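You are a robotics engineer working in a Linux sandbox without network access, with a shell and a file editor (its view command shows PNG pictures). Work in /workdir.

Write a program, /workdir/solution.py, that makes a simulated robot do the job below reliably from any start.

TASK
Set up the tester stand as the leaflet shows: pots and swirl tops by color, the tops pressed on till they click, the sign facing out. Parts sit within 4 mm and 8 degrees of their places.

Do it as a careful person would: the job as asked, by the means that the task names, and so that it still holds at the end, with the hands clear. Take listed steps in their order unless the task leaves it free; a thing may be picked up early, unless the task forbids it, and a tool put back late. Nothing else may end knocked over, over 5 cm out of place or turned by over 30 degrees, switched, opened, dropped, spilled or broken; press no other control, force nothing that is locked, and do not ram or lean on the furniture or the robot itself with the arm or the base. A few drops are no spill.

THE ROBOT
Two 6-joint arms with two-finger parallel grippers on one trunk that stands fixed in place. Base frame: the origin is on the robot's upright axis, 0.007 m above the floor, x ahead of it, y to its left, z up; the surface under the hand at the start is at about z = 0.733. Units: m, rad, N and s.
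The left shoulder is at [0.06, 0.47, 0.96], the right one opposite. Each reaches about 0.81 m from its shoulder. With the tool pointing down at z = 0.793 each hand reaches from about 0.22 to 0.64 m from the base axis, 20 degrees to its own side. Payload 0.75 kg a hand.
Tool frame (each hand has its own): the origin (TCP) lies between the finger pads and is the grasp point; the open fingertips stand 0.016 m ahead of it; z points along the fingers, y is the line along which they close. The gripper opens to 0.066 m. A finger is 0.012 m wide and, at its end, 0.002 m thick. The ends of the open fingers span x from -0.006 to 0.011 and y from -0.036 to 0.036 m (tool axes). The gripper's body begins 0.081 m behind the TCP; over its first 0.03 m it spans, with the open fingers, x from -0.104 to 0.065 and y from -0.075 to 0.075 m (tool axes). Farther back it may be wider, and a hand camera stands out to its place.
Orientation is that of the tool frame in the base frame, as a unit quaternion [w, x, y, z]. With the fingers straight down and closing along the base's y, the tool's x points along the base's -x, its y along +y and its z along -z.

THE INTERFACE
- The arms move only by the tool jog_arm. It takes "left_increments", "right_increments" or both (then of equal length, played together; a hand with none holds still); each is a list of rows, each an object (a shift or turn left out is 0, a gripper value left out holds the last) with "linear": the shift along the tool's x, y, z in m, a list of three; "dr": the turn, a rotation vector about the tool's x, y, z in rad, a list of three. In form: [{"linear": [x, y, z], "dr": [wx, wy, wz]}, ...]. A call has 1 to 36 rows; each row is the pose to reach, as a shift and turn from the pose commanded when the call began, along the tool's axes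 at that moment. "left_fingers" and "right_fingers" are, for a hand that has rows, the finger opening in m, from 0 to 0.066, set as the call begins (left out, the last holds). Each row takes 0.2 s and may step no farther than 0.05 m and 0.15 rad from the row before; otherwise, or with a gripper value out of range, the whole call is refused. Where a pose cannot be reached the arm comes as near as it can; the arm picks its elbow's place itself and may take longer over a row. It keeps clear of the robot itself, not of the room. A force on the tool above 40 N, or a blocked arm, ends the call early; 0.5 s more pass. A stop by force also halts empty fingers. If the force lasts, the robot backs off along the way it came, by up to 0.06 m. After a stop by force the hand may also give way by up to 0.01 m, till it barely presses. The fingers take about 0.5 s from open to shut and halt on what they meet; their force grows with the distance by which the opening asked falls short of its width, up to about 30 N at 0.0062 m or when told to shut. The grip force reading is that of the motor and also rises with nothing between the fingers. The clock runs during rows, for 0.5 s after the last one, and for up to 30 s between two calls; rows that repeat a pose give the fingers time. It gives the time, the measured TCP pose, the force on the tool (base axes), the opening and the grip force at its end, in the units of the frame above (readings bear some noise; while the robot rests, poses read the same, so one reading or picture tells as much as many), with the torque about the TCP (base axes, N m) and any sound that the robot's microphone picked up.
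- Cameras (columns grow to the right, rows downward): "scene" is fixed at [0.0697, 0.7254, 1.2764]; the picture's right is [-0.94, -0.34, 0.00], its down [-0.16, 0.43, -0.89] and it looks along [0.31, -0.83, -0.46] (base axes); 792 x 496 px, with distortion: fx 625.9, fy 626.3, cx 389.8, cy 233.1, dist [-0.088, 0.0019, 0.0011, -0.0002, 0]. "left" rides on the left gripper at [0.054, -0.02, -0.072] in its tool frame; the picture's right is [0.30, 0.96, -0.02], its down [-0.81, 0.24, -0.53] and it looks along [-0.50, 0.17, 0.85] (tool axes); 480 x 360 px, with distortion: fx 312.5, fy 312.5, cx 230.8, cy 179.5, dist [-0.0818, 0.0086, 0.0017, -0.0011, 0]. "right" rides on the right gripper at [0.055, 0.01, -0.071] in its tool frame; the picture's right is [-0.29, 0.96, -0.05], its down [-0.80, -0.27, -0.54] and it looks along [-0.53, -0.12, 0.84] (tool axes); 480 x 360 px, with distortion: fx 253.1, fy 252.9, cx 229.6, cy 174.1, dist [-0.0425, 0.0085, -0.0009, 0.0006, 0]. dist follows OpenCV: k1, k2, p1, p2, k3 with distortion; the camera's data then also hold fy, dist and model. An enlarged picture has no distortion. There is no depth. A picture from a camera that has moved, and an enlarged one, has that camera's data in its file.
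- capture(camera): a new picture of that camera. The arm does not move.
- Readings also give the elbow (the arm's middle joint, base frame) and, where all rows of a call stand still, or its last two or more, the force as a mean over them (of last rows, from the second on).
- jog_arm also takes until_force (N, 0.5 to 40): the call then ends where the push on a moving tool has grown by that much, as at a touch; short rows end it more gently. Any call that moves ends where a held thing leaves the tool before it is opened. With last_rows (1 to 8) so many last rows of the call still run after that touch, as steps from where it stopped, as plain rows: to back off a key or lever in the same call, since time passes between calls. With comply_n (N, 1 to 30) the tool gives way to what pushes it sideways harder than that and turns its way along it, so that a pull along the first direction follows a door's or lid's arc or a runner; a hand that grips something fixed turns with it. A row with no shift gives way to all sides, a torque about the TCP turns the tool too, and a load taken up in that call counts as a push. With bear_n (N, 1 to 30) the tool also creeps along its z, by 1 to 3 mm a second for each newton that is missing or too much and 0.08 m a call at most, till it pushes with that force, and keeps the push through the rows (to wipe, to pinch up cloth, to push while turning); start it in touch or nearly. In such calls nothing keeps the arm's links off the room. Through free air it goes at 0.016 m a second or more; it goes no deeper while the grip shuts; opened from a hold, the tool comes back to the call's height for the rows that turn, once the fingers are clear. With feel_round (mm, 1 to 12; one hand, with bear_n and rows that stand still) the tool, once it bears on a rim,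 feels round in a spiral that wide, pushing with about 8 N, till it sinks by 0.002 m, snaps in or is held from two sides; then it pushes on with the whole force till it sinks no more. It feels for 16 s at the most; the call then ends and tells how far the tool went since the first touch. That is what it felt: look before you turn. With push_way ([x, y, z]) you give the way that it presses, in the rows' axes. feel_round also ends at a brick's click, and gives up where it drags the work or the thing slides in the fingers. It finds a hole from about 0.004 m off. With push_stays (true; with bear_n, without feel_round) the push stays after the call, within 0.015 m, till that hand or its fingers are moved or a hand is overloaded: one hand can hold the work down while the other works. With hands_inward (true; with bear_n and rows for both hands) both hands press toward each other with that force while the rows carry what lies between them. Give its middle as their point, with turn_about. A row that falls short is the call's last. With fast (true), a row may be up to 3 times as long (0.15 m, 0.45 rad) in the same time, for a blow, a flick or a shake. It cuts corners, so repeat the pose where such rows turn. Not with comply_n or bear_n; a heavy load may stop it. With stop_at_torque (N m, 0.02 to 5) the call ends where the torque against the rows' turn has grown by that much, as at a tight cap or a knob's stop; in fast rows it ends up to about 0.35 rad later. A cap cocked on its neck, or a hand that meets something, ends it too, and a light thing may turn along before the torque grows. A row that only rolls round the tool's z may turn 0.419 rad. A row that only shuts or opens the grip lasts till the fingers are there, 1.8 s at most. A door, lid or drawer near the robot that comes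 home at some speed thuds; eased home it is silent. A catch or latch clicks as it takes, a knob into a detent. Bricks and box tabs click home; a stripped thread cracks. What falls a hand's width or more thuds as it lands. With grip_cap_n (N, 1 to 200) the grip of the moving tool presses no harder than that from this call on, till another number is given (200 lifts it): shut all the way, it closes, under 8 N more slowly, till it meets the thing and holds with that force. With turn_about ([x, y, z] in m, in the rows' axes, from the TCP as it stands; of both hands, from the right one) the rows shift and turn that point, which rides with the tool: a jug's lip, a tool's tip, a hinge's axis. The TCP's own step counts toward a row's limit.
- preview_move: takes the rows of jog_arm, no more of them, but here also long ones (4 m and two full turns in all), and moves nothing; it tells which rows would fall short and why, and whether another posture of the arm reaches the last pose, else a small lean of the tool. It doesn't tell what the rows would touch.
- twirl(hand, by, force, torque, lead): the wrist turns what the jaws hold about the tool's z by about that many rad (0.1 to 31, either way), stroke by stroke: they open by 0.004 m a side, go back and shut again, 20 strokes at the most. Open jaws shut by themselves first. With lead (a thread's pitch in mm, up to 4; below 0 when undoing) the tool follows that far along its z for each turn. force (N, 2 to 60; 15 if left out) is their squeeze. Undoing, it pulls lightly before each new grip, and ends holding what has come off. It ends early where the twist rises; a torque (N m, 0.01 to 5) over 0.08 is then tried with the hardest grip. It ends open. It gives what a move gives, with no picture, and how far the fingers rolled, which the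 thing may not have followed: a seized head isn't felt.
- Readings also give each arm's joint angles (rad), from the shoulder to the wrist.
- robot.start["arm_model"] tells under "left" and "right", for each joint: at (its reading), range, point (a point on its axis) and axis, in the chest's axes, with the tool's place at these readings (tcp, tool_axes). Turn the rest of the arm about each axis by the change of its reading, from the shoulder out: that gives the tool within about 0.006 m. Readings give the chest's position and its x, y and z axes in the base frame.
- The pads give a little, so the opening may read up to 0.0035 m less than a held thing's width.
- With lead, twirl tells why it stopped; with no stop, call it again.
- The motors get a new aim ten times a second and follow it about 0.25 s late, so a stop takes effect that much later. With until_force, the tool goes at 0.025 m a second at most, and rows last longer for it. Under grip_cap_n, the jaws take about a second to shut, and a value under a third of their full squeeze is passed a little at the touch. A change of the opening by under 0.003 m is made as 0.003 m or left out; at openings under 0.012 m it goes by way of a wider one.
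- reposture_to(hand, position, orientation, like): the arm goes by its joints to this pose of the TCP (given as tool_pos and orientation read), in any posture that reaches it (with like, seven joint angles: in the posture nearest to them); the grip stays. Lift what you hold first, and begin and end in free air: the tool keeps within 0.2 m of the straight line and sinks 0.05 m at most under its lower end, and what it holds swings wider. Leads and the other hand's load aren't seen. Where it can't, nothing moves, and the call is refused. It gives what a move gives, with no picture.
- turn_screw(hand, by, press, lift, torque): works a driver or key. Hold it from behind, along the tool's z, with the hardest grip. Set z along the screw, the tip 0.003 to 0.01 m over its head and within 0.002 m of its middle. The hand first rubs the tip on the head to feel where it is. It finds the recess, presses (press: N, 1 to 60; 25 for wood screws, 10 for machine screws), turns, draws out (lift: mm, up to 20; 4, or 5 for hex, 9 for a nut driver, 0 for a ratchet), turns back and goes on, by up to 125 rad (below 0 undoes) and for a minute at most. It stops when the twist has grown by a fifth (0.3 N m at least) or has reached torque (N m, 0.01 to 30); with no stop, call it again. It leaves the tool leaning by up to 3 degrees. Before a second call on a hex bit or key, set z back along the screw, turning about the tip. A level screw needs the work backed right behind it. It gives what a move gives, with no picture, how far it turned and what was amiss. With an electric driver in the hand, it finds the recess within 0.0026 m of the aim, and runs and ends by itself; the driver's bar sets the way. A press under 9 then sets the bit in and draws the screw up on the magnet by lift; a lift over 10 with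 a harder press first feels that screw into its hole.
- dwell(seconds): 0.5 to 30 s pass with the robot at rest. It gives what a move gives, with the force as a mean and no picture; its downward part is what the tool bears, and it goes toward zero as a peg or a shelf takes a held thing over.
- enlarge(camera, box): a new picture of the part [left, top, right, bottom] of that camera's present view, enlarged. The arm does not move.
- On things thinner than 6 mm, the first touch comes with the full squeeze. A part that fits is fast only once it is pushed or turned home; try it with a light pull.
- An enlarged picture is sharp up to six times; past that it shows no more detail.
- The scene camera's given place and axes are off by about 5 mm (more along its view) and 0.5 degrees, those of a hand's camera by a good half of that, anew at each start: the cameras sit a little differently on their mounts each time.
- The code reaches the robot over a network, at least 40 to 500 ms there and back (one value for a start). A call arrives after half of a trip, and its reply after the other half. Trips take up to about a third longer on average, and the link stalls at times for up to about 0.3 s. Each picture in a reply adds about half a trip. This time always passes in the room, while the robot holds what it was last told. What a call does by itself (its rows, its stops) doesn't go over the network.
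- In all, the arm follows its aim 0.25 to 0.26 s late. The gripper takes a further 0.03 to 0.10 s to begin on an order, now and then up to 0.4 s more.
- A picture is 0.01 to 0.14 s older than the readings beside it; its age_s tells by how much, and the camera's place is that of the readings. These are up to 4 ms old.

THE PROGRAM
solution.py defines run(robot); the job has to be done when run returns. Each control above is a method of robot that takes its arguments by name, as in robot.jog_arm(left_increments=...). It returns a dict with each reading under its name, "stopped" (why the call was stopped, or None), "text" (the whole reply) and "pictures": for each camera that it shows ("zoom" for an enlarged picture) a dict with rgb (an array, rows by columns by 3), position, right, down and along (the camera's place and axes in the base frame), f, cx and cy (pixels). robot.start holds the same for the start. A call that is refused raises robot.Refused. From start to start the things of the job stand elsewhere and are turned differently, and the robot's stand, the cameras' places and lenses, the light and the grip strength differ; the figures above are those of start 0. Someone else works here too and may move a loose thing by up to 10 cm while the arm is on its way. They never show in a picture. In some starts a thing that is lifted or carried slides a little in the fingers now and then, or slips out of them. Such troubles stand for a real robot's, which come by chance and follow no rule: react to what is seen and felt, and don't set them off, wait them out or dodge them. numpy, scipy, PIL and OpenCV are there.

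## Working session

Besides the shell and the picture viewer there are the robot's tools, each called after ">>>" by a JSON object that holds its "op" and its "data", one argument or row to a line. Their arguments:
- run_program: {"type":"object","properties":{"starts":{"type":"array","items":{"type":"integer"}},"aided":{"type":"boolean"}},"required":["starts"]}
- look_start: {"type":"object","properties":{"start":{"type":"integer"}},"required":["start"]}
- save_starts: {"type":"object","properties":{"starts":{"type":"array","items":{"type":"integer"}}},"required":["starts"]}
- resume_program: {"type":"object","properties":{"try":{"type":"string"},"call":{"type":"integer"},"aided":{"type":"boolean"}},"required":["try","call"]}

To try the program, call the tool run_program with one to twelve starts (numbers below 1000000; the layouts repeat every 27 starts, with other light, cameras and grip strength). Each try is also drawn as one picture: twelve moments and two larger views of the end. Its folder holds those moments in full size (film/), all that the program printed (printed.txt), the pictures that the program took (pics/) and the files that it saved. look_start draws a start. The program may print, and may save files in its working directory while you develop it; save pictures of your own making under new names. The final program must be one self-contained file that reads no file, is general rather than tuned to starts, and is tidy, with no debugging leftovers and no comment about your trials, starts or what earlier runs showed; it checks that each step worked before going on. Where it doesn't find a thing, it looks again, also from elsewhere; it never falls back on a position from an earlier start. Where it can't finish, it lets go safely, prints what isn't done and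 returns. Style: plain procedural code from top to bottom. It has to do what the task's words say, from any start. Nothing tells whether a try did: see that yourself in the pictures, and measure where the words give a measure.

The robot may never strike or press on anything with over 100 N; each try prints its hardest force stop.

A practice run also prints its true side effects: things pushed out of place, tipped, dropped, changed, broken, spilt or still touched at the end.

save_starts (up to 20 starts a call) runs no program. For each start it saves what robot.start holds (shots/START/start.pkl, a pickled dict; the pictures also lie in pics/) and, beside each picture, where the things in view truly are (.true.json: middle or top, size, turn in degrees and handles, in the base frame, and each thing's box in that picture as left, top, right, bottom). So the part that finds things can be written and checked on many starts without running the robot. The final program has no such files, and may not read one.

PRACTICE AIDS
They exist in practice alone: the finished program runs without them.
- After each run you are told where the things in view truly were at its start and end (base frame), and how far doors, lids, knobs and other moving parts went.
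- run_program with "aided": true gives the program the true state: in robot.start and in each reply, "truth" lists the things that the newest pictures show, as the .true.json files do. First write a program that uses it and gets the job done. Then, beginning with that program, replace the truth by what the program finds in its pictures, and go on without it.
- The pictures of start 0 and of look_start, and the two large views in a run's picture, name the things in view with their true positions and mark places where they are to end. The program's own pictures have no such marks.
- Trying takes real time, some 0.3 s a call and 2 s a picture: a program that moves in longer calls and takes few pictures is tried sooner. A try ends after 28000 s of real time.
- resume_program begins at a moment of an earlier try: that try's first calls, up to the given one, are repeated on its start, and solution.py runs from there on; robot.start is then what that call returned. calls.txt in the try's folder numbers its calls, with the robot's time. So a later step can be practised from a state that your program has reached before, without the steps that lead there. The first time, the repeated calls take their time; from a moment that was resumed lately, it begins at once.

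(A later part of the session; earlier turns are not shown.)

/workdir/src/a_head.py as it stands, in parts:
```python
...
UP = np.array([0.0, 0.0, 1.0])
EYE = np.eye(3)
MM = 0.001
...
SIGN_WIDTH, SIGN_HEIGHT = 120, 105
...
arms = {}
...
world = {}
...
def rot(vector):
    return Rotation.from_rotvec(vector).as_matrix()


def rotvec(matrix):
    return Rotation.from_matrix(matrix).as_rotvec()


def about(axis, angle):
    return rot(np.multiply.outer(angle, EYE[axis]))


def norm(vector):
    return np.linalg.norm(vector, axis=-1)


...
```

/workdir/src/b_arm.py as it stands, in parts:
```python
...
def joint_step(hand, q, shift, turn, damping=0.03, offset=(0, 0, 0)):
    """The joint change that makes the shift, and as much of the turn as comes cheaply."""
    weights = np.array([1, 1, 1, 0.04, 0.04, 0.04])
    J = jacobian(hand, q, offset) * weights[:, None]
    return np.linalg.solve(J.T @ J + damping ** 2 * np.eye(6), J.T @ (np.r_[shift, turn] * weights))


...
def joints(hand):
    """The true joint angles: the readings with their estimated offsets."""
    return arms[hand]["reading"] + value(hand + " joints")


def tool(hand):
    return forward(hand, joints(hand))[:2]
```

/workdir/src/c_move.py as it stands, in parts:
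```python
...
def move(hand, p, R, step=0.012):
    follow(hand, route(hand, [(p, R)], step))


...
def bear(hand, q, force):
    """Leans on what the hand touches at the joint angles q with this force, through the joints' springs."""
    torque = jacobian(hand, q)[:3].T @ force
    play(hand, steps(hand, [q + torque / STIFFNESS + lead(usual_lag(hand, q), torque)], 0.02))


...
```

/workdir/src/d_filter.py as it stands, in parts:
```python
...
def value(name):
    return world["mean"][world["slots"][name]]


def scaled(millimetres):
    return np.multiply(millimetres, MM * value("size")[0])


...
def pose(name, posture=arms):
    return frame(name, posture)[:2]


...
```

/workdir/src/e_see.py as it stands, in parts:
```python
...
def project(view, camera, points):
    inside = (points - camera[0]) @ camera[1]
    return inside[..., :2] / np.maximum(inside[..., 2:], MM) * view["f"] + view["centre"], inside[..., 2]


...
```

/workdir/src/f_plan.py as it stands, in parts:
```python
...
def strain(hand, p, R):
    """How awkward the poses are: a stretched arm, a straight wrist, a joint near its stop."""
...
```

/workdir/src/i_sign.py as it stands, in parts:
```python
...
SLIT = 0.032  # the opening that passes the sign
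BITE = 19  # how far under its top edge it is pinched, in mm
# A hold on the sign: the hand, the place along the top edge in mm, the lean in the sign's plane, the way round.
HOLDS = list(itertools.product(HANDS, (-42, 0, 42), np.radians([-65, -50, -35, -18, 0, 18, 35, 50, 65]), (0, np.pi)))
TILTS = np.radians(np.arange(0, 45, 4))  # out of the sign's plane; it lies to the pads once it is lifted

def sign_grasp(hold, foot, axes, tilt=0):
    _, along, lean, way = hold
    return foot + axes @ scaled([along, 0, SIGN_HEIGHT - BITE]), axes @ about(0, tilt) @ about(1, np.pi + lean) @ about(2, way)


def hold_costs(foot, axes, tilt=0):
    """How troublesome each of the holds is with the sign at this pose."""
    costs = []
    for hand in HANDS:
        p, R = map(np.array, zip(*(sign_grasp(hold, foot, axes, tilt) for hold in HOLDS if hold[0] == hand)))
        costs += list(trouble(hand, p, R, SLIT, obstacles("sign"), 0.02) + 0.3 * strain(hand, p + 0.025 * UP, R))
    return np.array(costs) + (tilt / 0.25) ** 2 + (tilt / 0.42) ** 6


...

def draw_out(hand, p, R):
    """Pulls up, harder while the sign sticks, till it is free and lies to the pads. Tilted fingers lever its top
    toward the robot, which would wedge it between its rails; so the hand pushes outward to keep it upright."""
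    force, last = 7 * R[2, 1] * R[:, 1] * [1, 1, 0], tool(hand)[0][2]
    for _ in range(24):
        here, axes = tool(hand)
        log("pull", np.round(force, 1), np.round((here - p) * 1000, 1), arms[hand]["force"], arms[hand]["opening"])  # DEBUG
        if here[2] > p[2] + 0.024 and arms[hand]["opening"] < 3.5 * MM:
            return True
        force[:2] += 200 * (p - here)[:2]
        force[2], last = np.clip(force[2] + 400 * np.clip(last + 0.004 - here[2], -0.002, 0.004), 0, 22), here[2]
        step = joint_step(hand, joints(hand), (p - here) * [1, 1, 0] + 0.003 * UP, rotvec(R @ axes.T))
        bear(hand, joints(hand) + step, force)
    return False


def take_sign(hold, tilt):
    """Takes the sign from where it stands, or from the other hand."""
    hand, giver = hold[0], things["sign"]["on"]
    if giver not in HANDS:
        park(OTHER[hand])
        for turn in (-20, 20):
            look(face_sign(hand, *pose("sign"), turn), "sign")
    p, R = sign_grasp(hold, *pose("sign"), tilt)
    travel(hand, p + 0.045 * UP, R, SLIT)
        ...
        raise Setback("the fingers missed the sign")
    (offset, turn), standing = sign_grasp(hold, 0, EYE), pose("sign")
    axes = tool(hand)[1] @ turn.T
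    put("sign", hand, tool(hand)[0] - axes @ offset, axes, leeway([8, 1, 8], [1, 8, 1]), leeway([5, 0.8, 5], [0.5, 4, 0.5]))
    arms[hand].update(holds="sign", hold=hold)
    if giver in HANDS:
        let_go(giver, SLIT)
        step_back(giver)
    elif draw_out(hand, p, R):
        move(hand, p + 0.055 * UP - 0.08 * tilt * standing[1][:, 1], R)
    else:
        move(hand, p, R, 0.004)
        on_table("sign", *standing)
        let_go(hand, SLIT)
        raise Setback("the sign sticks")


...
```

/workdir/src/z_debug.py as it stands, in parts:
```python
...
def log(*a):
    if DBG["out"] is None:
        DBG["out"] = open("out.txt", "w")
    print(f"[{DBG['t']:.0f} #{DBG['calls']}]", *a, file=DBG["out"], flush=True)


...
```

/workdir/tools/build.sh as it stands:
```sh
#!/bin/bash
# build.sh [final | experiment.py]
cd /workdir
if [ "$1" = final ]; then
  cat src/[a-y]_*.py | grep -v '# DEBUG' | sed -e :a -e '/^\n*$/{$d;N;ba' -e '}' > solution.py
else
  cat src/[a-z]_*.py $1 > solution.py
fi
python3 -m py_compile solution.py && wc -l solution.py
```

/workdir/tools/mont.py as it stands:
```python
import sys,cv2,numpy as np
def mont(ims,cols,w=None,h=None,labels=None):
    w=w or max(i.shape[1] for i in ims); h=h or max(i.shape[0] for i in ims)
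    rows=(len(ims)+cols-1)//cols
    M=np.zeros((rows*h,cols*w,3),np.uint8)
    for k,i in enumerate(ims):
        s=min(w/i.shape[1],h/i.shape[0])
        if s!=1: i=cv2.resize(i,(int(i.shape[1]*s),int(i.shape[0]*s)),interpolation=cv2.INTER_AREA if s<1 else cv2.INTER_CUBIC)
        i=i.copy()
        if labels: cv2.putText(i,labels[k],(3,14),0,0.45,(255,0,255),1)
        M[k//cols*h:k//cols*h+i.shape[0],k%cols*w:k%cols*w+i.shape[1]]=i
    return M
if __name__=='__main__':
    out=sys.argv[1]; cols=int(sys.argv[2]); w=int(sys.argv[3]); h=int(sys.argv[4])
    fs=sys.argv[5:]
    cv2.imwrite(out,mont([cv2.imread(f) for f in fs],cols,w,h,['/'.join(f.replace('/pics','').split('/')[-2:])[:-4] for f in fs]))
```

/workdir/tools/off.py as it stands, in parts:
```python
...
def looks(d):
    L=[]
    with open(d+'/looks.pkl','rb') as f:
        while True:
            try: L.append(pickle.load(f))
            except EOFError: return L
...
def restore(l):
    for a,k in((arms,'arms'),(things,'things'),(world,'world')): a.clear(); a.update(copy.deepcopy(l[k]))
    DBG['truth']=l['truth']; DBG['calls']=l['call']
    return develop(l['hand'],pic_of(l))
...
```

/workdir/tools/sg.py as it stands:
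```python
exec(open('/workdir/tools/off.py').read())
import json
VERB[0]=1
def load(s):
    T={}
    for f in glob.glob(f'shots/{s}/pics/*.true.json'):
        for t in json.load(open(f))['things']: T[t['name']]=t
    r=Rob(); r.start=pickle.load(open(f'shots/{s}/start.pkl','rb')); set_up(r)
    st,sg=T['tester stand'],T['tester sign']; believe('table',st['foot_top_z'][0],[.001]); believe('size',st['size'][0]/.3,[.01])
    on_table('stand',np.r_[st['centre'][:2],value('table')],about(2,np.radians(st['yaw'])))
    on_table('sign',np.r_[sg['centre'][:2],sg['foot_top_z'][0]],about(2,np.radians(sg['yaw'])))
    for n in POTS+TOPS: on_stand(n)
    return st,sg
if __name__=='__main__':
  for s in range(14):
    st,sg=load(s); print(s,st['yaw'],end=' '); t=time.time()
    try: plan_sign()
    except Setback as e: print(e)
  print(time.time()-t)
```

```bash
cd /workdir && for s in 12 7 3 2; do echo == $s; grep -h -E "pull|pinch|plan|SETB|EVENT" runs/017_start$s/out.txt | cut -c1-130 | head -24; tail -1 runs/017_start$s/out.txt; done
```

```text
== 12
[51 #28] plan sign 36 [('right', 0, -18, 0)] take 20.4 rest 2.2
[85 #40] pull [3.2 0.8 0. ] [-3.3 -2.6 -1.1] [-6.  -1.9  4.7] 0.0133
[87 #41] pull [3.9 1.4 1.6] [-2.3 -1.6 -0.3] [-11.7  -4.5  -3.6] 0.0133
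[88 #42] pull [4.3 1.7 2.9] [-1.8 -0.8  0.4] [-14.2  -4.7  -4.7] 0.0137
[89 #43] pull [4.7 1.8 4.2] [-1.   0.3  2.1] [-11.9  -3.7  -5.1] 0.0139
[90 #44] pull [4.9 1.8 5.1] [1.8 2.  3.6] [ 1.2  3.7 -2.7] 0.0151
[91 #45] pull [4.5 1.4 6.1] [1.4 2.6 4.4] [-5.3  1.2 -6.7] 0.0153
[92 #46] pull [4.2 0.8 7.4] [2.  2.6 5.3] [-11.9  -0.7  -7. ] 0.0154
[93 #47] pull [3.8 0.3 8.6] [3.2 1.6 8. ] [-0.5  5.5 -5.7] 0.0158
[94 #48] pull [3.2 0.  9.1] [ 4.8 -1.   9.9] [-3.2  4.3 -6.8] 0.0161
[96 #49] pull [ 2.2  0.2 10. ] [14.8 -2.3 43.2] [ 1.3  1.5 -0.4] 0.0022
[107 #53] pinch on sign [  0.374  -1.018 101.515] 21.582761476866814
[110 #55] pinch on sign [  0.485  -0.966 101.62 ] 21.596469008316475
[150 #77] look stand err[-2.0, 1.1, -1.8] tilt 0.0/0 yaw0.2 True 0.84 chi1; sign err[-1.2, 0.6, -1.5] tilt 0.4/0 yaw0.2 True 0.86 chi2; []
== 7
[50 #28] plan sign 32 [('right', 0, -18, 0)] take 13.3 rest 1.5
[82 #38] pull [3.1 0.5 0. ] [-2.2 -1.3 -1.4] [-3.3  0.3  5. ] 0.0116
[84 #39] pull [3.6 0.7 1.6] [-0.7 -0.5 -1. ] [-7.4  0.4 -2. ] 0.0116
[85 #40] pull [3.7 0.8 3. ] [-0.7  0.3 -0.1] [-5.5  0.9 -4.4] 0.0116
[86 #41] pull [3.9 0.8 4.3] [0.6 0.9 0.4] [-4.5  0.5 -3.8] 0.0122
[87 #42] pull [3.7 0.6 5.7] [1.2 1.7 1.9] [-1.8  3.  -5.2] 0.0125
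[88 #43] pull [3.5 0.3 6.7] [3.3 0.3 4.5] [ 4.2  5.3 -5.2] 0.0135
[89 #44] pull [2.8 0.2 7.2] [ 3.3 -1.2  5.9] [-6.  0. -6.] 0.0132
[90 #45] pull [2.2 0.5 8.3] [ 3.6 -0.9  7.3] [ 7.6  5.9 -5.9] 0.0135
[92 #46] pull [1.4 0.6 9.3] [ 3.8 -0.9  9.7] [ 7.7  5.1 -3.9] 0.0135
[93 #47] pull [ 0.7  0.8 10. ] [ 3.3 -0.9 10.1] [ 1.7  2.7 -7.1] 0.0132
[94 #48] pull [ 0.   1.  11.4] [ 3.9 -0.1 11.8] [ 9.6  5.2 -5.4] 0.0132
[95 #49] pull [-0.8  1.  12.3] [ 3.7  0.2 11.9] [ 3.2  2.3 -8.7] 0.0132
[96 #50] pull [-1.5  1.  13.9] [ 3.3  1.3 11.9] [ 5.9  3.9 -7.8] 0.0135
[97 #51] pull [-2.2  0.7 15.5] [ 3.7  2.3 13.2] [ 7.7  5.1 -8.6] 0.0135
[98 #52] pull [-2.9  0.3 16.5] [ 6.2  1.5 21.4] [ 4.4  3.4 -8.3] 0.0125
[99 #53] pull [-4.1 -0.  15.7] [ 4.7  1.5 21.7] [10.8  6.7 -7.1] 0.0119
[100 #54] pull [-5.1 -0.3 17.2] [ 3.8  0.6 23.5] [13.9  8.9 -6.5] 0.0112
[101 #55] pull [-5.8 -0.5 18.1] [14.8 -3.1 88. ] [-1.8 -0.4 -0.5] 0.0017
[112 #59] pinch on sign [-1.699 -0.772 98.402] 20.88526589560678
[115 #61] pinch on sign [-1.684 -0.959 98.574] 20.906523887409534
[156 #83] look stand err[1.5, 0.6, -0.7] tilt 0.0/0 yaw0.2 True 0.82 chi1; sign err[1.4, 1.3, -0.1] tilt 0.5/0 yaw0.2 True 0.82 chi2; []
== 3
[51 #28] plan sign 28 [('right', -42, 0, 0)] take 8.6 rest 2.6
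[82 #37] pull [ 3.  -0.1  0. ] [-5.7  3.1 -1. ] [1.2 1.5 6.3] 0.0083
[85 #38] pull [ 4.1 -0.7  1.6] [-3.1  2.9 -0.5] [-10.5   1.9  -2.9] 0.0092
[86 #39] pull [ 4.7 -1.3  3. ] [ 1.9 -0.2  1.9] [ 1.2  7.  -4.4] 0.0108
[87 #40] pull [ 4.3 -1.2  3.6] [ 3.4 -2.9  3. ] [ 3.1  6.5 -3.9] 0.0113
[88 #41] pull [ 3.7 -0.6  4.8] [ 3.4 -3.9  3.8] [-2.8  1.6 -3.9] 0.0113
[90 #42] pull [3.  0.2 6.1] [ 3.6 -4.1  4.1] [-5.   0.  -4.9] 0.0113
[91 #43] pull [2.2 1.  7.5] [ 4.2 -1.9  5.2] [ 7.4  4.  -3.8] 0.0115
[92 #44] pull [1.4 1.3 8.7] [2.8 2.1 5.6] [ 5.7  2.8 -4. ] 0.011
[94 #45] pull [ 0.8  0.9 10.1] [2.4 2.9 5.5] [10.8  5.4 -4. ] 0.011
[95 #46] pull [ 0.4  0.3 11.7] [2.3 3.2 5.5] [10.1  6.7 -3.5] 0.0108
[96 #47] pull [-0.1 -0.3 13.3] [2.6 3.8 5.5] [ 5.1  6.4 -5.6] 0.011
[97 #48] pull [-0.6 -1.1 14.9] [2.5 4.2 6.1] [ 3.   6.6 -7.3] 0.011
[98 #49] pull [-1.1 -1.9 16.3] [3.8 2.1 7.2] [ 4.9  8.9 -7.2] 0.0115
[99 #50] pull [-1.9 -2.3 17.4] [ 6.7 -1.  11.9] [ 0.6  5.7 -7.6] 0.0117
[101 #51] pull [-3.2 -2.1 17.2] [ 5.8 -2.3 14. ] [ 7.4  6.9 -5.9] 0.0113
[102 #52] pull [-4.4 -1.7 17.9] [ 5.2 -1.9 17.5] [ 4.6  4.4 -7.4] 0.0108
[103 #53] pull [-5.4 -1.3 18.1] [ 4.6 -1.6 17.6] [11.3  5.2 -5.9] 0.0106
[105 #54] pull [-6.4 -0.9 19.7] [ 1.8  2.8 19.2] [ 6.9  3.3 -7.3] 0.0097
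[106 #55] pull [-6.7 -1.5 20.6] [ 1.7  4.4 20. ] [12.2  7.9 -7.5] 0.0097
[107 #56] pull [-7.1 -2.4 21.9] [ 3.   4.8 23.9] [18.1 10.5 -5.5] 0.0097
[108 #57] pull [-7.7 -3.3 22. ] [ 3.4  3.3 24.4] [14.1 10.6 -7.3] 0.0097
[110 #58] pull [-8.3 -4.  22. ] [ 3.5  1.6 25.3] [17.9 13.3 -7.1] 0.0097
[111 #59] pull [-9.  -4.3 22. ] [ 3.5 -1.4 25.5] [13.  10.6 -7.4] 0.0094
[638 #333] SETBACK sign the sign is nowhere to be seen
== 2
[44 #28] plan sign 24 [('right', 42, 18, 3)] take 6.3 rest 1.1
[69 #37] pull [2.6 0.5 0. ] [-3.5 -0.4 -3. ] [4.2 1.6 5. ] 0.0083
[71 #38] pull [3.3 0.6 1.6] [-3.5 -0.4 -2.9] [-10.4  -3.2  -0.7] 0.0083
[71 #39] pull [4.  0.6 3.2] [-2.3 -0.  -2.6] [-4.6 -0.4 -3.4] 0.0088
[72 #40] pull [4.4 0.6 4.6] [-0.9  0.1 -2. ] [-3.   0.5 -7. ] 0.0094
[73 #41] pull [4.6 0.6 6. ] [ 0.8  0.3 -1. ] [-0.8 -1.  -6.5] 0.01
[74 #42] pull [4.4 0.6 7.2] [ 1.4 -0.4 -0.3] [-3.3 -0.6 -7.6] 0.01
[74 #43] pull [4.2 0.6 8.5] [ 3.  -1.  -0.4] [ 5.9  0.4 -2.9] 0.0107
[76 #44] pull [ 3.5  0.8 10.1] [ 3.2 -1.2  0.4] [-8.6 -5.2 -7.7] 0.0107
[76 #45] pull [ 2.9  1.1 11.4] [ 3.4 -0.4  1.7] [-1.  -3.7 -5.6] 0.0109
[77 #46] pull [ 2.2  1.2 12.5] [2.9 2.3 2.7] [ 8.7 -1.7 -3.9] 0.0109
[78 #47] pull [ 1.6  0.7 13.6] [2.7 3.8 2.4] [ 9.9 -0.9 -4.9] 0.0111
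[79 #48] pull [ 1.1 -0.  15.2] [3.2 2.9 2.5] [15.2  1.3 -5. ] 0.0111
[80 #49] pull [ 0.4 -0.6 16.8] [3.7 2.4 2.4] [ 6.8 -0.1 -6.2] 0.0112
[81 #50] pull [-0.3 -1.1 18.4] [3.7 2.5 2.9] [ 1.4 -0.8 -8.9] 0.0112
[82 #51] pull [-1.  -1.6 19.8] [3.8 2.3 3.9] [ 4.5 -2.1 -9.1] 0.0112
[82 #52] pull [-1.8 -2.1 21. ] [4.2 2.1 4.7] [ 8.5 -0.3 -9.2] 0.0114
[84 #53] EVENT right {'stopped': 'stopped in row 1 (right hand): the arm was blocked; the commanded pose is now the measured one',
[84 #53] SETBACK sign the right arm was stopped: stopped in row 1 (right hand): the arm was blocked; the commanded pose is now the
[85 #54] EVENT right {'stops so far': 1}
[87 #55] EVENT right {'stops so far': 1}
[88 #56] EVENT right {'stops so far': 1}
[88 #56] plan sign 0 [('right', 42, 18, 3)] take 0.0 rest 1.1
[89 #57] EVENT right {'stopped': 'stopped in row 4 (right hand): the force on the tool passed its limit at 40 N (the readings are 
[137 #87] EVENT left {'stops so far': '2, the hardest at 40 N'}
```

```bash
cd /workdir
cat tools/off.py; python3 -c "import mujoco" ; grep -E "pull" runs/016_start7/out.txt; sed -n '20,30p' runs/016_start7/moves.txt; ls runs/017_start12/pics | head -50
```

```text
import sys,glob,pickle,copy,time; sys.path.insert(0,'/workdir/tools')
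from mont import mont
exec(compile(''.join(open(f).read() for f in sorted(glob.glob('/workdir/src/[a-z]_*.py'))),'/workdir/solution.py','exec'))
VERB=[0]
def log(*a):
    if VERB[0]: print(*a)
def looks(d):
    L=[]
    with open(d+'/looks.pkl','rb') as f:
        while True:
            try: L.append(pickle.load(f))
            except EOFError: return L
class Rob: pass
def pic_of(l): return dict(l['picture'],rgb=cv2.imdecode(l['picture']['rgb'],1))
def restore(l):
    for a,k in((arms,'arms'),(things,'things'),(world,'world')): a.clear(); a.update(copy.deepcopy(l[k]))
    DBG['truth']=l['truth']; DBG['calls']=l['call']
    return develop(l['hand'],pic_of(l))
def survey_views(L):
    r=Rob(); r.start=L[0]['start']; set_up(r); V=[develop(h,r.start['pictures'][h]) for h in HANDS]
    for l in L:
        for h in HANDS: arms[h].update(reading=l['arms'][h]['reading'],opening=l['arms'][h]['opening'])
        V.append(develop(l['hand'],pic_of(l)))
    DBG['truth']={k:dict(t,call=0) for k,t in L[-1]['truth'].items()}; DBG['calls']=0
    return V
def overlay(v,z=2,poly=False):
    im=cv2.resize(np.clip(v['rgb'][...,::-1]*220,0,255).astype(np.uint8),None,fx=z,fy=z,interpolation=cv2.INTER_CUBIC)
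    P=lambda a:tuple(np.round((a+.5)*z-.5).astype(int).tolist())
    if poly:
        for e in draw(v)[0][1:]:
            for pl in e['polygons']: cv2.polylines(im,[np.int32(np.round((pl+.5)*z-.5))],True,(255,255,0),1)
    for n,d in v.get('notes',{}).items():
        if 'pixels' in d:
            for p,nn,m,f,s in zip(d['pixels'],d['normals'],d['miss'],d['found'],d['sigma']):
                cv2.circle(im,P(p),1,(255,0,255) if f and abs(m)<1.3*s else (0,0,0),-1)
                if f: cv2.line(im,P(p),P(p+m*nn),(255,0,255))
            cv2.putText(im,f"{d['score']:.2f} {d.get('chi',-1):.0f}",P(d['pixels'].max(0)),0,.4,(0,0,160))
    return im
[81 #37] pull 4 [-3.3 -1.9 -4. ] [-9.8 -2.9  1.4] 0.0096
[83 #38] pull 6 [ 4.5 -0.2  8.2] [-5.4 -0.7 -4.2] 0.0112
[85 #39] pull 6 [13.9 -3.1 46.5] [-2.2  0.5 -0.5] 0.0017
34 76.7 right [ 743.2 -336.6  872.9] [  5.  -1. -24.  -1.  11.  -5.] [-0.6 -0.2  1.4] 0.032 0.0 [ 0.31  1.31  0.24 -0.43  1.13  1.92]
35 78.2 right [ 740.  -337.2  851.7] [  7.  -2. -39.  -2.  12.  -6.] [-5.1 -1.9  1.5] 0.032 0.0 [ 0.31  1.32  0.28 -0.44  1.11  1.93]
36 79.4 right [ 742.3 -336.7  844.1] [  6.  -5. -17.  -4.   5.   1.] [ 0.  -1.   1.4] 0.032 0.0 [ 0.31  1.33  0.28 -0.44  1.09  1.94]
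37 81.0 right [ 739.6 -337.6  841. ] [ -1. -37.  10.  -2. -28.  16.] [-9.8 -2.9  1.4] 0.0096 30.3 [ 0.31  1.34  0.26 -0.44  1.11  1.92]
38 83.4 right [ 747.4 -335.9  853.2] [-11. -59. -29. -18. -23.  14.] [-5.4 -0.7 -4.2] 0.0112 30.0 [ 0.32  1.34  0.26 -0.49  1.08  1.92]
39 84.6 right [ 756.8 -338.8  891.5] [ -5. -42.  -0.  -8. -10.   1.] [-2.2  0.5 -0.5] 0.0017 30.1 [ 0.32  1.3   0.23 -0.53  1.08  1.94]
40 86.8 right [ 699.7 -344.2  897.3] [  6. -43.  -0.  -3.  -2.   9.] [ 6.1  2.7 -0.3] 0.0017 29.6 [ 0.32  0.99  0.77 -0.5   0.93  2.04]
41 91.0 right [ 360.  -101.3  995. ] [  5. -16. -14.   7.   1.   8.] [-3.  -1.5 -1.3] 0.0017 30.0 [0.67 0.63 1.03 0.49 1.58 2.96]
42 95.2 left [ 297.5    1.4 1059.5] [ -3. -12. -13.  -3.  -4.  11.] [-2.9  3.6 -1.6] 0.066 0.1 [-1.09  0.55  0.89 -0.03  1.36  0.07]
44 98.0 left [ 265.5  -24.4 1051.3] [ -4.  -9. -15.   5.  -2.  -6.] [-1.4  4.2 -2.3] 0.066 0.1 [-1.24  0.62  0.8   0.17  1.42 -0.51]
46 103.1 left [ 310.2  439.6 1006.3] [  8. -14.  -1.  -1.  -4.   4.] [ 1.2 -0.3  1. ] 0.066 0.1 [-0.12 -0.14  1.85  0.    1.42 -0.12]
000_left.json
000_left.png
000_right.json
000_right.png
000_scene.json
000_scene.png
006_left.json
006_left.png
008_left.json
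008_left.png
011_left.json
011_left.png
013_left.json
013_left.png
016_left.json
016_left.png
018_left.json
018_left.png
022_right.json
022_right.png
025_right.json
025_right.png
027_right.json
027_right.png
030_right.json
030_right.png
032_right.json
032_right.png
035_right.json
035_right.png
038_right.json
038_right.png
040_right.json
040_right.png
067_left.json
067_left.png
069_left.json
069_left.png
075_left.json
075_left.png
076_right.json
076_right.png
084_left.json
084_left.png
089_left.json
089_left.png
096_right.json
096_right.png
```

```bash
cd /workdir && ls runs/017_start3/film runs/017_start3/pics | head -60 | tr '\n' ' '; python3 - <<'E'
exec(open('/workdir/tools/off.py').read())
L=looks('runs/017_start3')
ims=[];lab=[]
c=np.array([0.706,-0.296,0.75])
for l in L[12:]:
    v=restore(l); cam=pose(v['camera'],v['posture']); px,d=project(v,cam,c)
    if 60<px[0]<420 and 45<px[1]<300 and d<0.33 and len(ims)<6:
        x,y=px.astype(int); im=np.clip(v['rgb'][y-45:y+45,x-60:x+60,::-1]*215,0,255).astype(np.uint8)
        ims.append(cv2.resize(im,None,fx=4,fy=4,interpolation=cv2.INTER_CUBIC)); lab.append(f"{l['call']} {d:.2f}"); print(l['call'],cam[0])
cv2.imwrite('tmp/m.png',mont(ims,3,labels=lab))
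E
```

```text
runs/017_start3/film: 00_0s.png 01_31s.png 02_67s.png 03_93s.png 04_121s.png 05_156s.png 06_212s.png 07_266s.png 08_333s.png 09_418s.png 10_525s.png 11_644s.png  runs/017_start3/pics: 000_left.json 000_left.png 000_right.json 000_right.png 000_scene.json 000_scene.png 006_left.json 006_left.png 008_left.json 008_left.png 011_left.json 011_left.png 013_left.json 013_left.png 016_left.json 016_left.png 018_left.json 018_left.png 022_right.json 022_right.png 025_right.json 025_right.png 027_right.json 027_right.png 030_right.json 030_right.png 032_right.json 032_right.png 035_right.json 035_right.png 038_right.json 038_right.png 040_right.json 040_right.png 078_right.json 078_right.png 081_right.json 081_right.png 085_left.json 085_left.png 087_left.json 087_left.png 089_left.json 089_left.png 092_left.json 30 [ 0.538 -0.238  0.994]
32 [ 0.541 -0.358  0.996]
63 [ 0.579 -0.21   0.932]
65 [ 0.586 -0.352  0.962]
95 [ 0.581 -0.211  0.931]
97 [ 0.586 -0.352  0.96 ]
```

View /workdir/tmp/m.png

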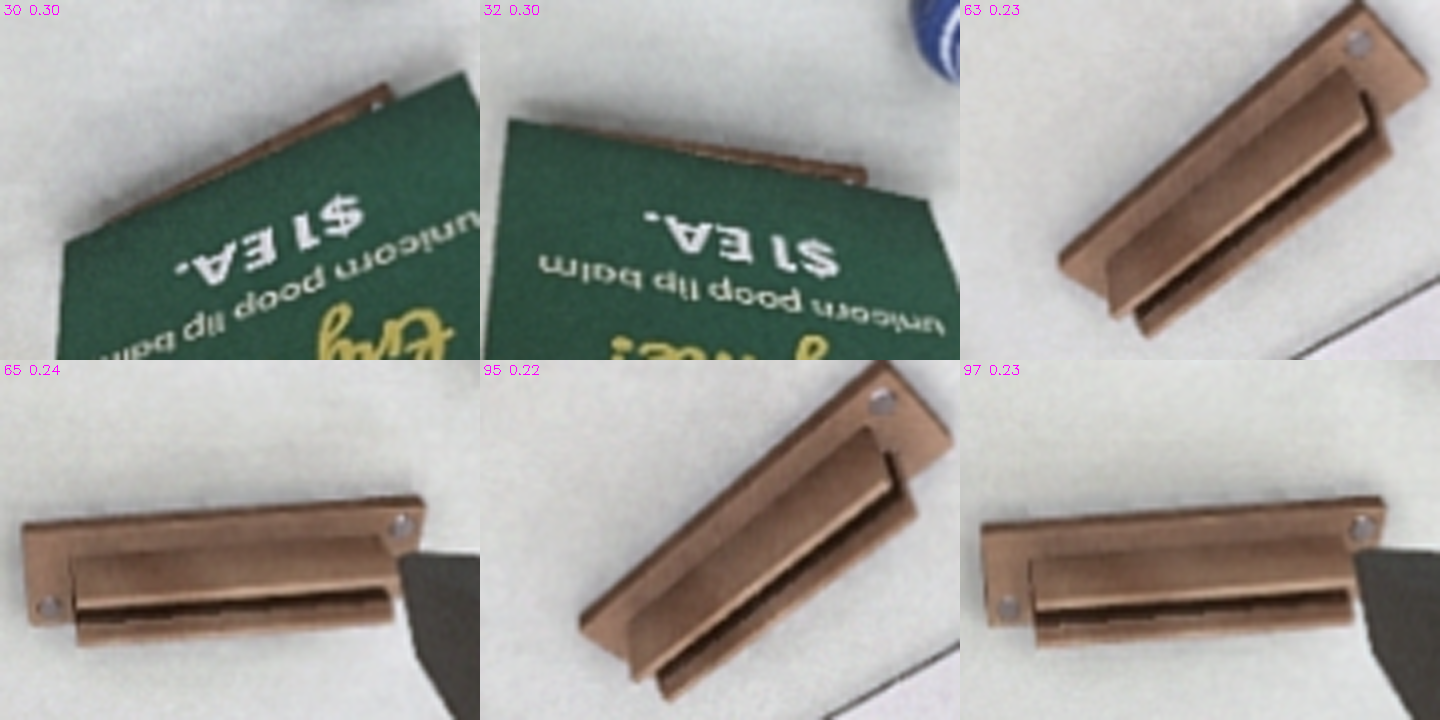

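```bash
cd /workdir && python3 - <<'E'
exec(open('/workdir/tools/off.py').read())
L={l['call']:l for l in looks('runs/017_start3')}
c=np.array([0.706,-0.296,0.75])
def ray(call,u,w):
    v=restore(L[call]); cam=pose(v['camera'],v['posture']); px,d=project(v,cam,c); x,y=px.astype(int)
    p=np.array([x-60+(u+.5)/4-.5,y-45+(w+.5)/4-.5]); r=cam[1]@np.r_[(p-v['centre'])/v['f'],1]; return cam[0],r/norm(r)
def tri(*obs):
    A=np.zeros((3,3));b=np.zeros(3)
    for o in obs:
        p,r=ray(*o); M=EYE-np.outer(r,r); A+=M; b+=M@p
    return np.round((np.linalg.solve(A,b)-[.706,-.296,value('table')[0]])@about(2,np.radians(-92))*1000/value('size'),1)
print(tri((63,168,310),(65,78,247)),tri((63,408,122),(65,398,227)),'near top')
print(tri((63,148,265),(65,72,198)),tri((63,385,68),(65,380,177)),'near base')
print(tri((63,190,337),(65,78,286)),tri((63,432,152),(65,394,261)),'far top outer')
print(tri((63,178,320),(65,78,266)),'far top inner')
print(tri((63,398,42),(65,400,166)),'screw',value('size'))
E
python3 - <<'E'
exec(open('/workdir/tools/sg.py').read().split("if __name__")[0])
for s in range(14):
    st,sg=load(s); p,R=pose('sign'); d=(p-arms['right']['shoulder'])@R
    best=[]
    for along in (0,42):
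      for tilt in range(0,45,2):
        c=[(float(strain('right',*sign_grasp(('right',along,np.radians(l),w),p,R,np.radians(tilt)))),l) for l in range(-60,61,10) for w in (0,np.pi)]
        if min(c)[0]<8: best.append((along,tilt,min(c)[1],round(min(c)[0],1))); break
    print(s,np.round(d[:2],3),best)
print(arms['right']['limits'])
E
```

```text
[34.7 14.5 18. ] [-34.6   7.9  20.6] near top
[35.2  9.4  6.8] [-34.1   4.8   5.8] near base
[34.7 21.8 21.7] [-35.   15.3  22.8] far top outer
[34.7 18.2 19. ] far top inner
[-38.8   3.    4. ] screw [1.061]
0 [-0.141  0.659] [(0, 20, 20, 2.2), (42, 18, 10, 3.1)]
1 [-0.251  0.605] [(0, 6, 40, 3.9), (42, 4, 40, 3.5)]
2 [-0.167  0.669] [(0, 24, 20, 2.5), (42, 22, 20, 2.8)]
3 [-0.196  0.64 ] [(0, 16, 30, 2.4), (42, 14, 20, 2.7)]
4 [-0.031  0.663] [(0, 18, 10, 3.6), (42, 18, 0, 3.3)]
5 [-0.13   0.625] [(0, 8, 20, 4.3), (42, 8, 20, 2.9)]
6 [-0.109  0.634] [(0, 12, 20, 2.5), (42, 12, 10, 2.3)]
7 [-0.038  0.691] [(0, 26, 0, 3.6), (42, 26, 0, 3.1)]
8 [-0.297  0.573] [(0, 0, 50, 1.9), (42, 0, 50, 1.4)]
9 [-0.205  0.581] [(0, 0, 50, 1.5), (42, 0, 40, 1.4)]
10 [-0.13   0.521] [(0, 0, 0, 0.2), (42, 0, -10, 0.2)]
11 [-0.27   0.582] [(0, 0, 50, 2.4), (42, 0, 50, 1.7)]
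12 [-0.033  0.702] [(0, 30, 0, 2.5), (42, 30, 0, 2.3)]
13 [-0.151  0.556] [(0, 0, 30, 0.6), (42, 0, 20, 0.5)]
[[-3.054 -1.619 -0.161 -3.055 -1.833 -3.053]
 [ 3.055  1.417  2.911  3.054  2.199  3.055]]
```

```bash
cd /workdir; awk '$1>=35 && $1<=60' runs/017_start2/moves.txt | cut -c1-150; awk '$1>=39 && $1<=49' runs/017_start12/moves.txt | cut -c1-150; grep -E "pinch" runs/017_start2/out.txt
```

```text
35 66.9 right [ 695.7 -235.1  847. ] [ -7.  -8. -23.   5.   3.  -1.] [-3.6 -0.9 -0.3] 0.032 0.1 [ 0.27  1.27  0.35  0.3   1.12 -1.62]
36 67.9 right [ 698.2 -234.5  839.1] [ -7.  -9. -18.   3.   5.  -4.] [1.8 1.1 1.1] 0.032 0.1 [ 0.27  1.28  0.36  0.31  1.09 -1.63]
37 69.2 right [ 694.9 -235.7  836.8] [  1. -14. -34.  -3.   1.  -3.] [4.2 1.6 5. ] 0.0083 32.8 [ 0.27  1.27  0.39  0.31  1.09 -1.62]
38 70.6 right [ 694.8 -235.6  836.9] [-12. -46. -26.   3. -38. -13.] [-10.4  -3.2  -0.7] 0.0083 32.5 [ 0.27  1.27  0.39  0.31  1.09 -1.62]
39 71.4 right [ 696.  -235.2  837.3] [-14. -50. -32.   7. -38. -10.] [-4.6 -0.4 -3.4] 0.0088 33.2 [ 0.27  1.26  0.39  0.32  1.08 -1.62]
40 72.2 right [ 697.4 -235.1  837.9] [-16. -57. -30.  11. -40. -12.] [-3.   0.5 -7. ] 0.0094 33.3 [ 0.27  1.26  0.4   0.32  1.07 -1.62]
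41 72.9 right [ 699.1 -234.9  838.8] [-18. -63. -28.  18. -39. -11.] [-0.8 -1.  -6.5] 0.01 33.2 [ 0.27  1.26  0.39  0.32  1.06 -1.62]
42 73.7 right [ 699.8 -235.6  839.5] [-13. -68. -29.  12. -40. -11.] [-3.3 -0.6 -7.6] 0.01 33.1 [ 0.27  1.26  0.4   0.33  1.06 -1.63]
43 74.5 right [ 701.4 -236.2  839.4] [ -7. -69. -42.  15. -25. -11.] [ 5.9  0.4 -2.9] 0.0107 33.1 [ 0.26  1.26  0.41  0.35  1.04 -1.63]
44 75.5 right [ 701.5 -236.5  840.3] [  3. -79. -30.  23. -38. -10.] [-8.6 -5.2 -7.7] 0.0107 32.8 [ 0.26  1.26  0.41  0.36  1.04 -1.64]
45 76.5 right [ 701.7 -235.6  841.5] [ 12. -83. -31.  31. -36.  -9.] [-1.  -3.7 -5.6] 0.0109 33.6 [ 0.25  1.26  0.41  0.38  1.04 -1.64]
46 77.4 right [ 701.2 -232.9  842.6] [ 16. -87. -30.  35. -34. -12.] [ 8.7 -1.7 -3.9] 0.0109 33.0 [ 0.25  1.26  0.41  0.4   1.04 -1.65]
47 78.2 right [ 701.  -231.4  842.2] [ 10. -90. -39.  32. -25.  -9.] [ 9.9 -0.9 -4.9] 0.0111 33.2 [ 0.25  1.26  0.42  0.41  1.04 -1.65]
48 79.2 right [ 701.5 -232.3  842.4] [  6. -97. -37.  17. -29.  -5.] [15.2  1.3 -5. ] 0.0111 32.8 [ 0.25  1.26  0.42  0.43  1.04 -1.66]
49 80.2 right [ 702.  -232.8  842.2] [  1. -98. -45.  19. -22. -10.] [ 6.8 -0.1 -6.2] 0.0112 33.6 [ 0.24  1.26  0.43  0.45  1.03 -1.67]
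50 81.0 right [ 702.  -232.7  842.8] [  -3. -106.  -37.   30.  -30.  -15.] [ 1.4 -0.8 -8.9] 0.0112 32.8 [ 0.24  1.26  0.43  0.45  1.03 -1.67]
51 81.7 right [ 702.1 -232.9  843.7] [  -4. -110.  -37.   22.  -32.  -12.] [ 4.5 -2.1 -9.1] 0.0112 32.8 [ 0.24  1.26  0.43  0.47  1.03 -1.68]
52 82.5 right [ 702.5 -233.1  844.6] [  -6. -113.  -40.   24.  -28.  -10.] [ 8.5 -0.3 -9.2] 0.0114 33.2 [ 0.23  1.26  0.43  0.48  1.03 -1.68]
53 83.7 right [ 699.  -232.7  842.6] [  -7. -116.  -47.   19.  -36.  -15.] [-1.1 -0.2  2.7] 0.0099 32.8 [ 0.23  1.26  0.43  0.49  1.04 -1.68]
54 85.1 right [ 697.1 -232.7  841.7] [ -0. -24.  -9.   2. -10.  -5.] [-3.  -1.9 -0.5] 0.0088 33.7 [ 0.23  1.26  0.44  0.49  1.05 -1.68]
55 86.9 right [ 689.5 -231.7  856.2] [ -6. -60. -47.   4.   9.   3.] [ 2.9  0.2 -6.9] 0.0053 32.8 [ 0.24  1.25  0.38  0.46  1.14 -1.62]
56 87.7 right [ 685.2 -230.5  850.1] [-3. -4. -7.  1. -9. -3.] [ 1.  -1.7 10.7] 0.0041 33.3 [ 0.24  1.26  0.39  0.46  1.15 -1.62]
57 89.0 right [ 667.3 -245.2  852.2] [ 449. -563.  470.   64.  428. 1313.] [-1.6 -1.1 -0.7] 0.0031 32.7 [ 0.23  1.18  0.51  0.43  1.17 -1.47]
58 90.2 right [ 671.4 -246.7  858.3] [  4. -22.   5.  -2.  -1.  -6.] [ 8.7  1.9 -0.9] 0.002 33.2 [ 0.23  1.18  0.5   0.43  1.17 -1.47]
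59 91.9 right [ 671.8 -246.   912.1] [  0. -19.  -8.  -5.  -5.  -4.] [-1.5  0.7 -1.1] 0.0019 32.8 [ 0.23  1.15  0.38  0.42  1.28 -1.41]
60 92.8 right [ 670.5 -247.   903.8] [ -0. -12.   1.   5.  -5.  -0.] [1.2 0.7 1.3] 0.0019 33.1 [ 0.23  1.16  0.38  0.41  1.29 -1.41]
39 83.2 right [ 730.3 -256.6  819.3] [  9. -27.  -3. -10.  -4.   7.] [ 1.8 -0.4 -0.7] 0.0319 0.1 [ 0.42  1.34  0.38 -0.51  0.94  2.04]
40 84.9 right [ 726.9 -257.7  819.6] [ -2. -21. -10.  -3. -23.  14.] [-6.  -1.9  4.7] 0.0133 33.4 [ 0.43  1.33  0.38 -0.51  0.96  2.03]
41 86.7 right [ 728.  -256.7  820.4] [  2. -49. -22. -24. -42.  18.] [-11.7  -4.5  -3.6] 0.0133 33.0 [ 0.43  1.34  0.37 -0.5   0.96  2.02]
42 87.7 right [ 728.4 -256.   821.1] [  3. -52. -29. -23. -43.  12.] [-14.2  -4.7  -4.7] 0.0137 32.8 [ 0.43  1.34  0.37 -0.51  0.96  2.02]
43 88.6 right [ 729.2 -254.8  822.8] [  1. -57. -29. -25. -44.  14.] [-11.9  -3.7  -5.1] 0.0139 33.0 [ 0.43  1.34  0.37 -0.52  0.95  2.02]
44 89.7 right [ 732.  -253.1  824.3] [ -2. -62. -34. -24. -25.  12.] [ 1.2  3.7 -2.7] 0.0151 33.0 [ 0.43  1.34  0.38 -0.54  0.93  2.02]
45 91.0 right [ 731.7 -252.5  825.2] [-10. -70. -26. -32. -33.  16.] [-5.3  1.2 -6.7] 0.0153 32.8 [ 0.44  1.33  0.38 -0.55  0.93  2.02]
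46 92.2 right [ 732.2 -252.6  826. ] [-18. -75. -26. -44. -31.  16.] [-11.9  -0.7  -7. ] 0.0154 32.7 [ 0.44  1.33  0.38 -0.56  0.93  2.03]
47 93.4 right [ 733.5 -253.6  828.8] [-26. -79. -24. -46. -32.  15.] [-0.5  5.5 -5.7] 0.0158 32.9 [ 0.44  1.33  0.38 -0.58  0.93  2.03]
48 94.4 right [ 735.  -256.1  830.6] [-25. -83. -24. -39. -25.  12.] [-3.2  4.3 -6.8] 0.0161 32.9 [ 0.44  1.33  0.38 -0.6   0.93  2.04]
49 95.6 right [ 745.1 -257.5  863.9] [-12. -65.  13. -22. -28.  15.] [ 1.3  1.5 -0.4] 0.0022 32.4 [ 0.44  1.31  0.34 -0.63  0.94  2.05]
[100 #63] pinch on sign [42.355 -0.738 90.416] 11.425904730251167
[102 #65] pinch on sign [42.542 -0.697 90.34 ] 11.404047181495185
```

```bash
cd /workdir
python3 - <<'E'
s=open('src/i_sign.py').read()
s=s.replace("np.arange(0, 45, 4)","np.arange(0, 45, 2)")
s=s.replace("BITE = 19  # how far under its top edge it is pinched, in mm\n","RAILS = 16  # how deep it stands in its holder, in mm\n")
s=s.replace('''    _, along, lean, way = hold
    return foot + axes @ scaled([along, 0, SIGN_HEIGHT - BITE]), axes''','''    """The tool's pose. Tilted fingers take less of the sign; else they would lever it hard against its rails."""
    _, along, lean, way = hold
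    place = [along, 0, SIGN_HEIGHT - np.interp(tilt, [0.1, 0.2], [17, 13 - 1.5 * world["pulls"]])]
    return foot + axes @ scaled(place), axes''')
s=s.replace("    return np.array(costs) + (tilt / 0.25) ** 2 + (tilt / 0.42) ** 6","""    askew = np.array([abs(along) / 42 + lean ** 2 for _, along, lean, _ in HOLDS])
    return costs + 10 * tilt * askew + (max(tilt - 0.05, 0) / 0.085) ** 2""")
s=s.replace(" + 0.3 * strain(hand, p + 0.025 * UP, R))"," + 0.3 * strain(hand, p + 0.025 * UP * (tilt == 0), R))")
a=s.index("def draw_out"); b=s.index("def take_sign")
s=s[:a]+'''def draw_out(hand, p, foot, axes):
    """Pulls the sign up out of its holder, harder while it sticks. Tilted fingers hold it askew, and it would jump
    in them as it comes free; so on the way it is tipped toward them as far as the rails allow."""
    arm, rails = arms[hand], foot + scaled(RAILS) * UP
    first, R = tool(hand)
    force, last, askew = 3, -0.003, max(np.arcsin(R[:, 2] @ axes[:, 1]) - 0.05, 0)
    for _ in range(16):
        here, now = tool(hand)
        risen = norm(np.cross(here - rails, axes[:, 0])) - norm(np.cross(first - rails, axes[:, 0]))
        log("pull", np.round([force, risen * 1000], 1), np.round((here - p) @ axes * 1000, 1), arm["force"], arm["opening"], np.round(np.degrees(np.arcsin(now[:, 2] @ axes[:, 1]))))  # DEBUG
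        if risen > scaled(RAILS + 6) and arm["opening"] < 3.5 * MM:
            return True
        force, last = max(force + 360 * (last + 0.003 - risen), 0), risen
        if force > 12:
            break
        tip = min(0.8 * MM / max(scaled(RAILS) - risen, 2 * MM), askew / 1.4) * axes[:, 0]
        goal = rails + rot(tip) @ (p - rails + (first[2] - p[2] + risen + 0.003) * UP + (arm["opening"] / 2 - MM) * axes[:, 1])
        step = joint_step(hand, joints(hand), goal - here, rotvec(rot(-0.4 * tip) @ R @ now.T), 0.015)
        bear(hand, joints(hand) + step, force * UP + 3 * axes[:, 1] * (arm["opening"] > 3.5 * MM))
    return False


'''+s[b:]
s=s.replace('''    elif draw_out(hand, p, R):
        move(hand, p + 0.055 * UP - 0.08 * tilt * standing[1][:, 1], R)
    else:
''','''    elif draw_out(hand, p, *standing):
        move(hand, p + 0.055 * UP - 0.12 * tilt * standing[1][:, 1], tool(hand)[1])
    else:
        world["pulls"] = (world["pulls"] + 1) % 4
''')
open('src/i_sign.py','w').write(s)
E
cat > tmp/exp.py <<'E'
JOB=["sign"]
def search(name):
    raise SystemExit
def slot_in(hand):
    raise SystemExit
_run=run
def run(robot):
    try: _run(robot)
    except SystemExit: pass
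_g=gauge_sign
def gauge_sign(hand):
    _g(hand); raise SystemExit
E
tools/build.sh tmp/exp.py; python3 tools/sg.py
```

```text
1469 solution.py
0 -96.0 plan sign 20 [('right', 0, 18, 3)] take 15.8 rest 1.3
1 -111.0 plan sign 6 [('right', 42, 35, 3)] take 4.8 rest 1.0
2 -161.0 plan sign 22 [('right', 42, 18, 3)] take 23.4 rest 1.1
3 17.0 plan sign 14 [('right', 42, 18, 0), ('left', -42, -50, 3)] take 11.8 rest 11.1
4 -84.0 plan sign 20 [('right', 0, 18, 0), ('left', -42, -50, 3)] take 16.1 rest 12.5
5 5.0 plan sign 14 [('right', -42, 0, 0)] take 11.7 rest 1.9
6 156.0 plan sign 12 [('right', 0, 18, 3)] take 7.3 rest 0.5
7 7.0 plan sign 30 [('right', 0, -18, 0)] take 35.7 rest 1.5
8 -2.0 plan sign 0 [('right', 42, 50, 0), ('left', -42, -35, 0)] take 1.9 rest 8.4
9 33.0 plan sign 0 [('right', 42, 35, 3), ('left', -42, -35, 3)] take 2.0 rest 8.2
10 -16.0 plan sign 2 [('right', 0, -18, 3)] take 0.4 rest 0.8
11 136.0 plan sign 0 [('right', 42, 65, 3), ('left', 0, 0, 3)] take 3.4 rest 11.2
12 35.0 plan sign 34 [('right', 0, -18, 0)] take 45.1 rest 2.4
13 174.0 plan sign 4 [('right', 0, 0, 3)] take 0.7 rest 0.1
0.17714977264404297
```

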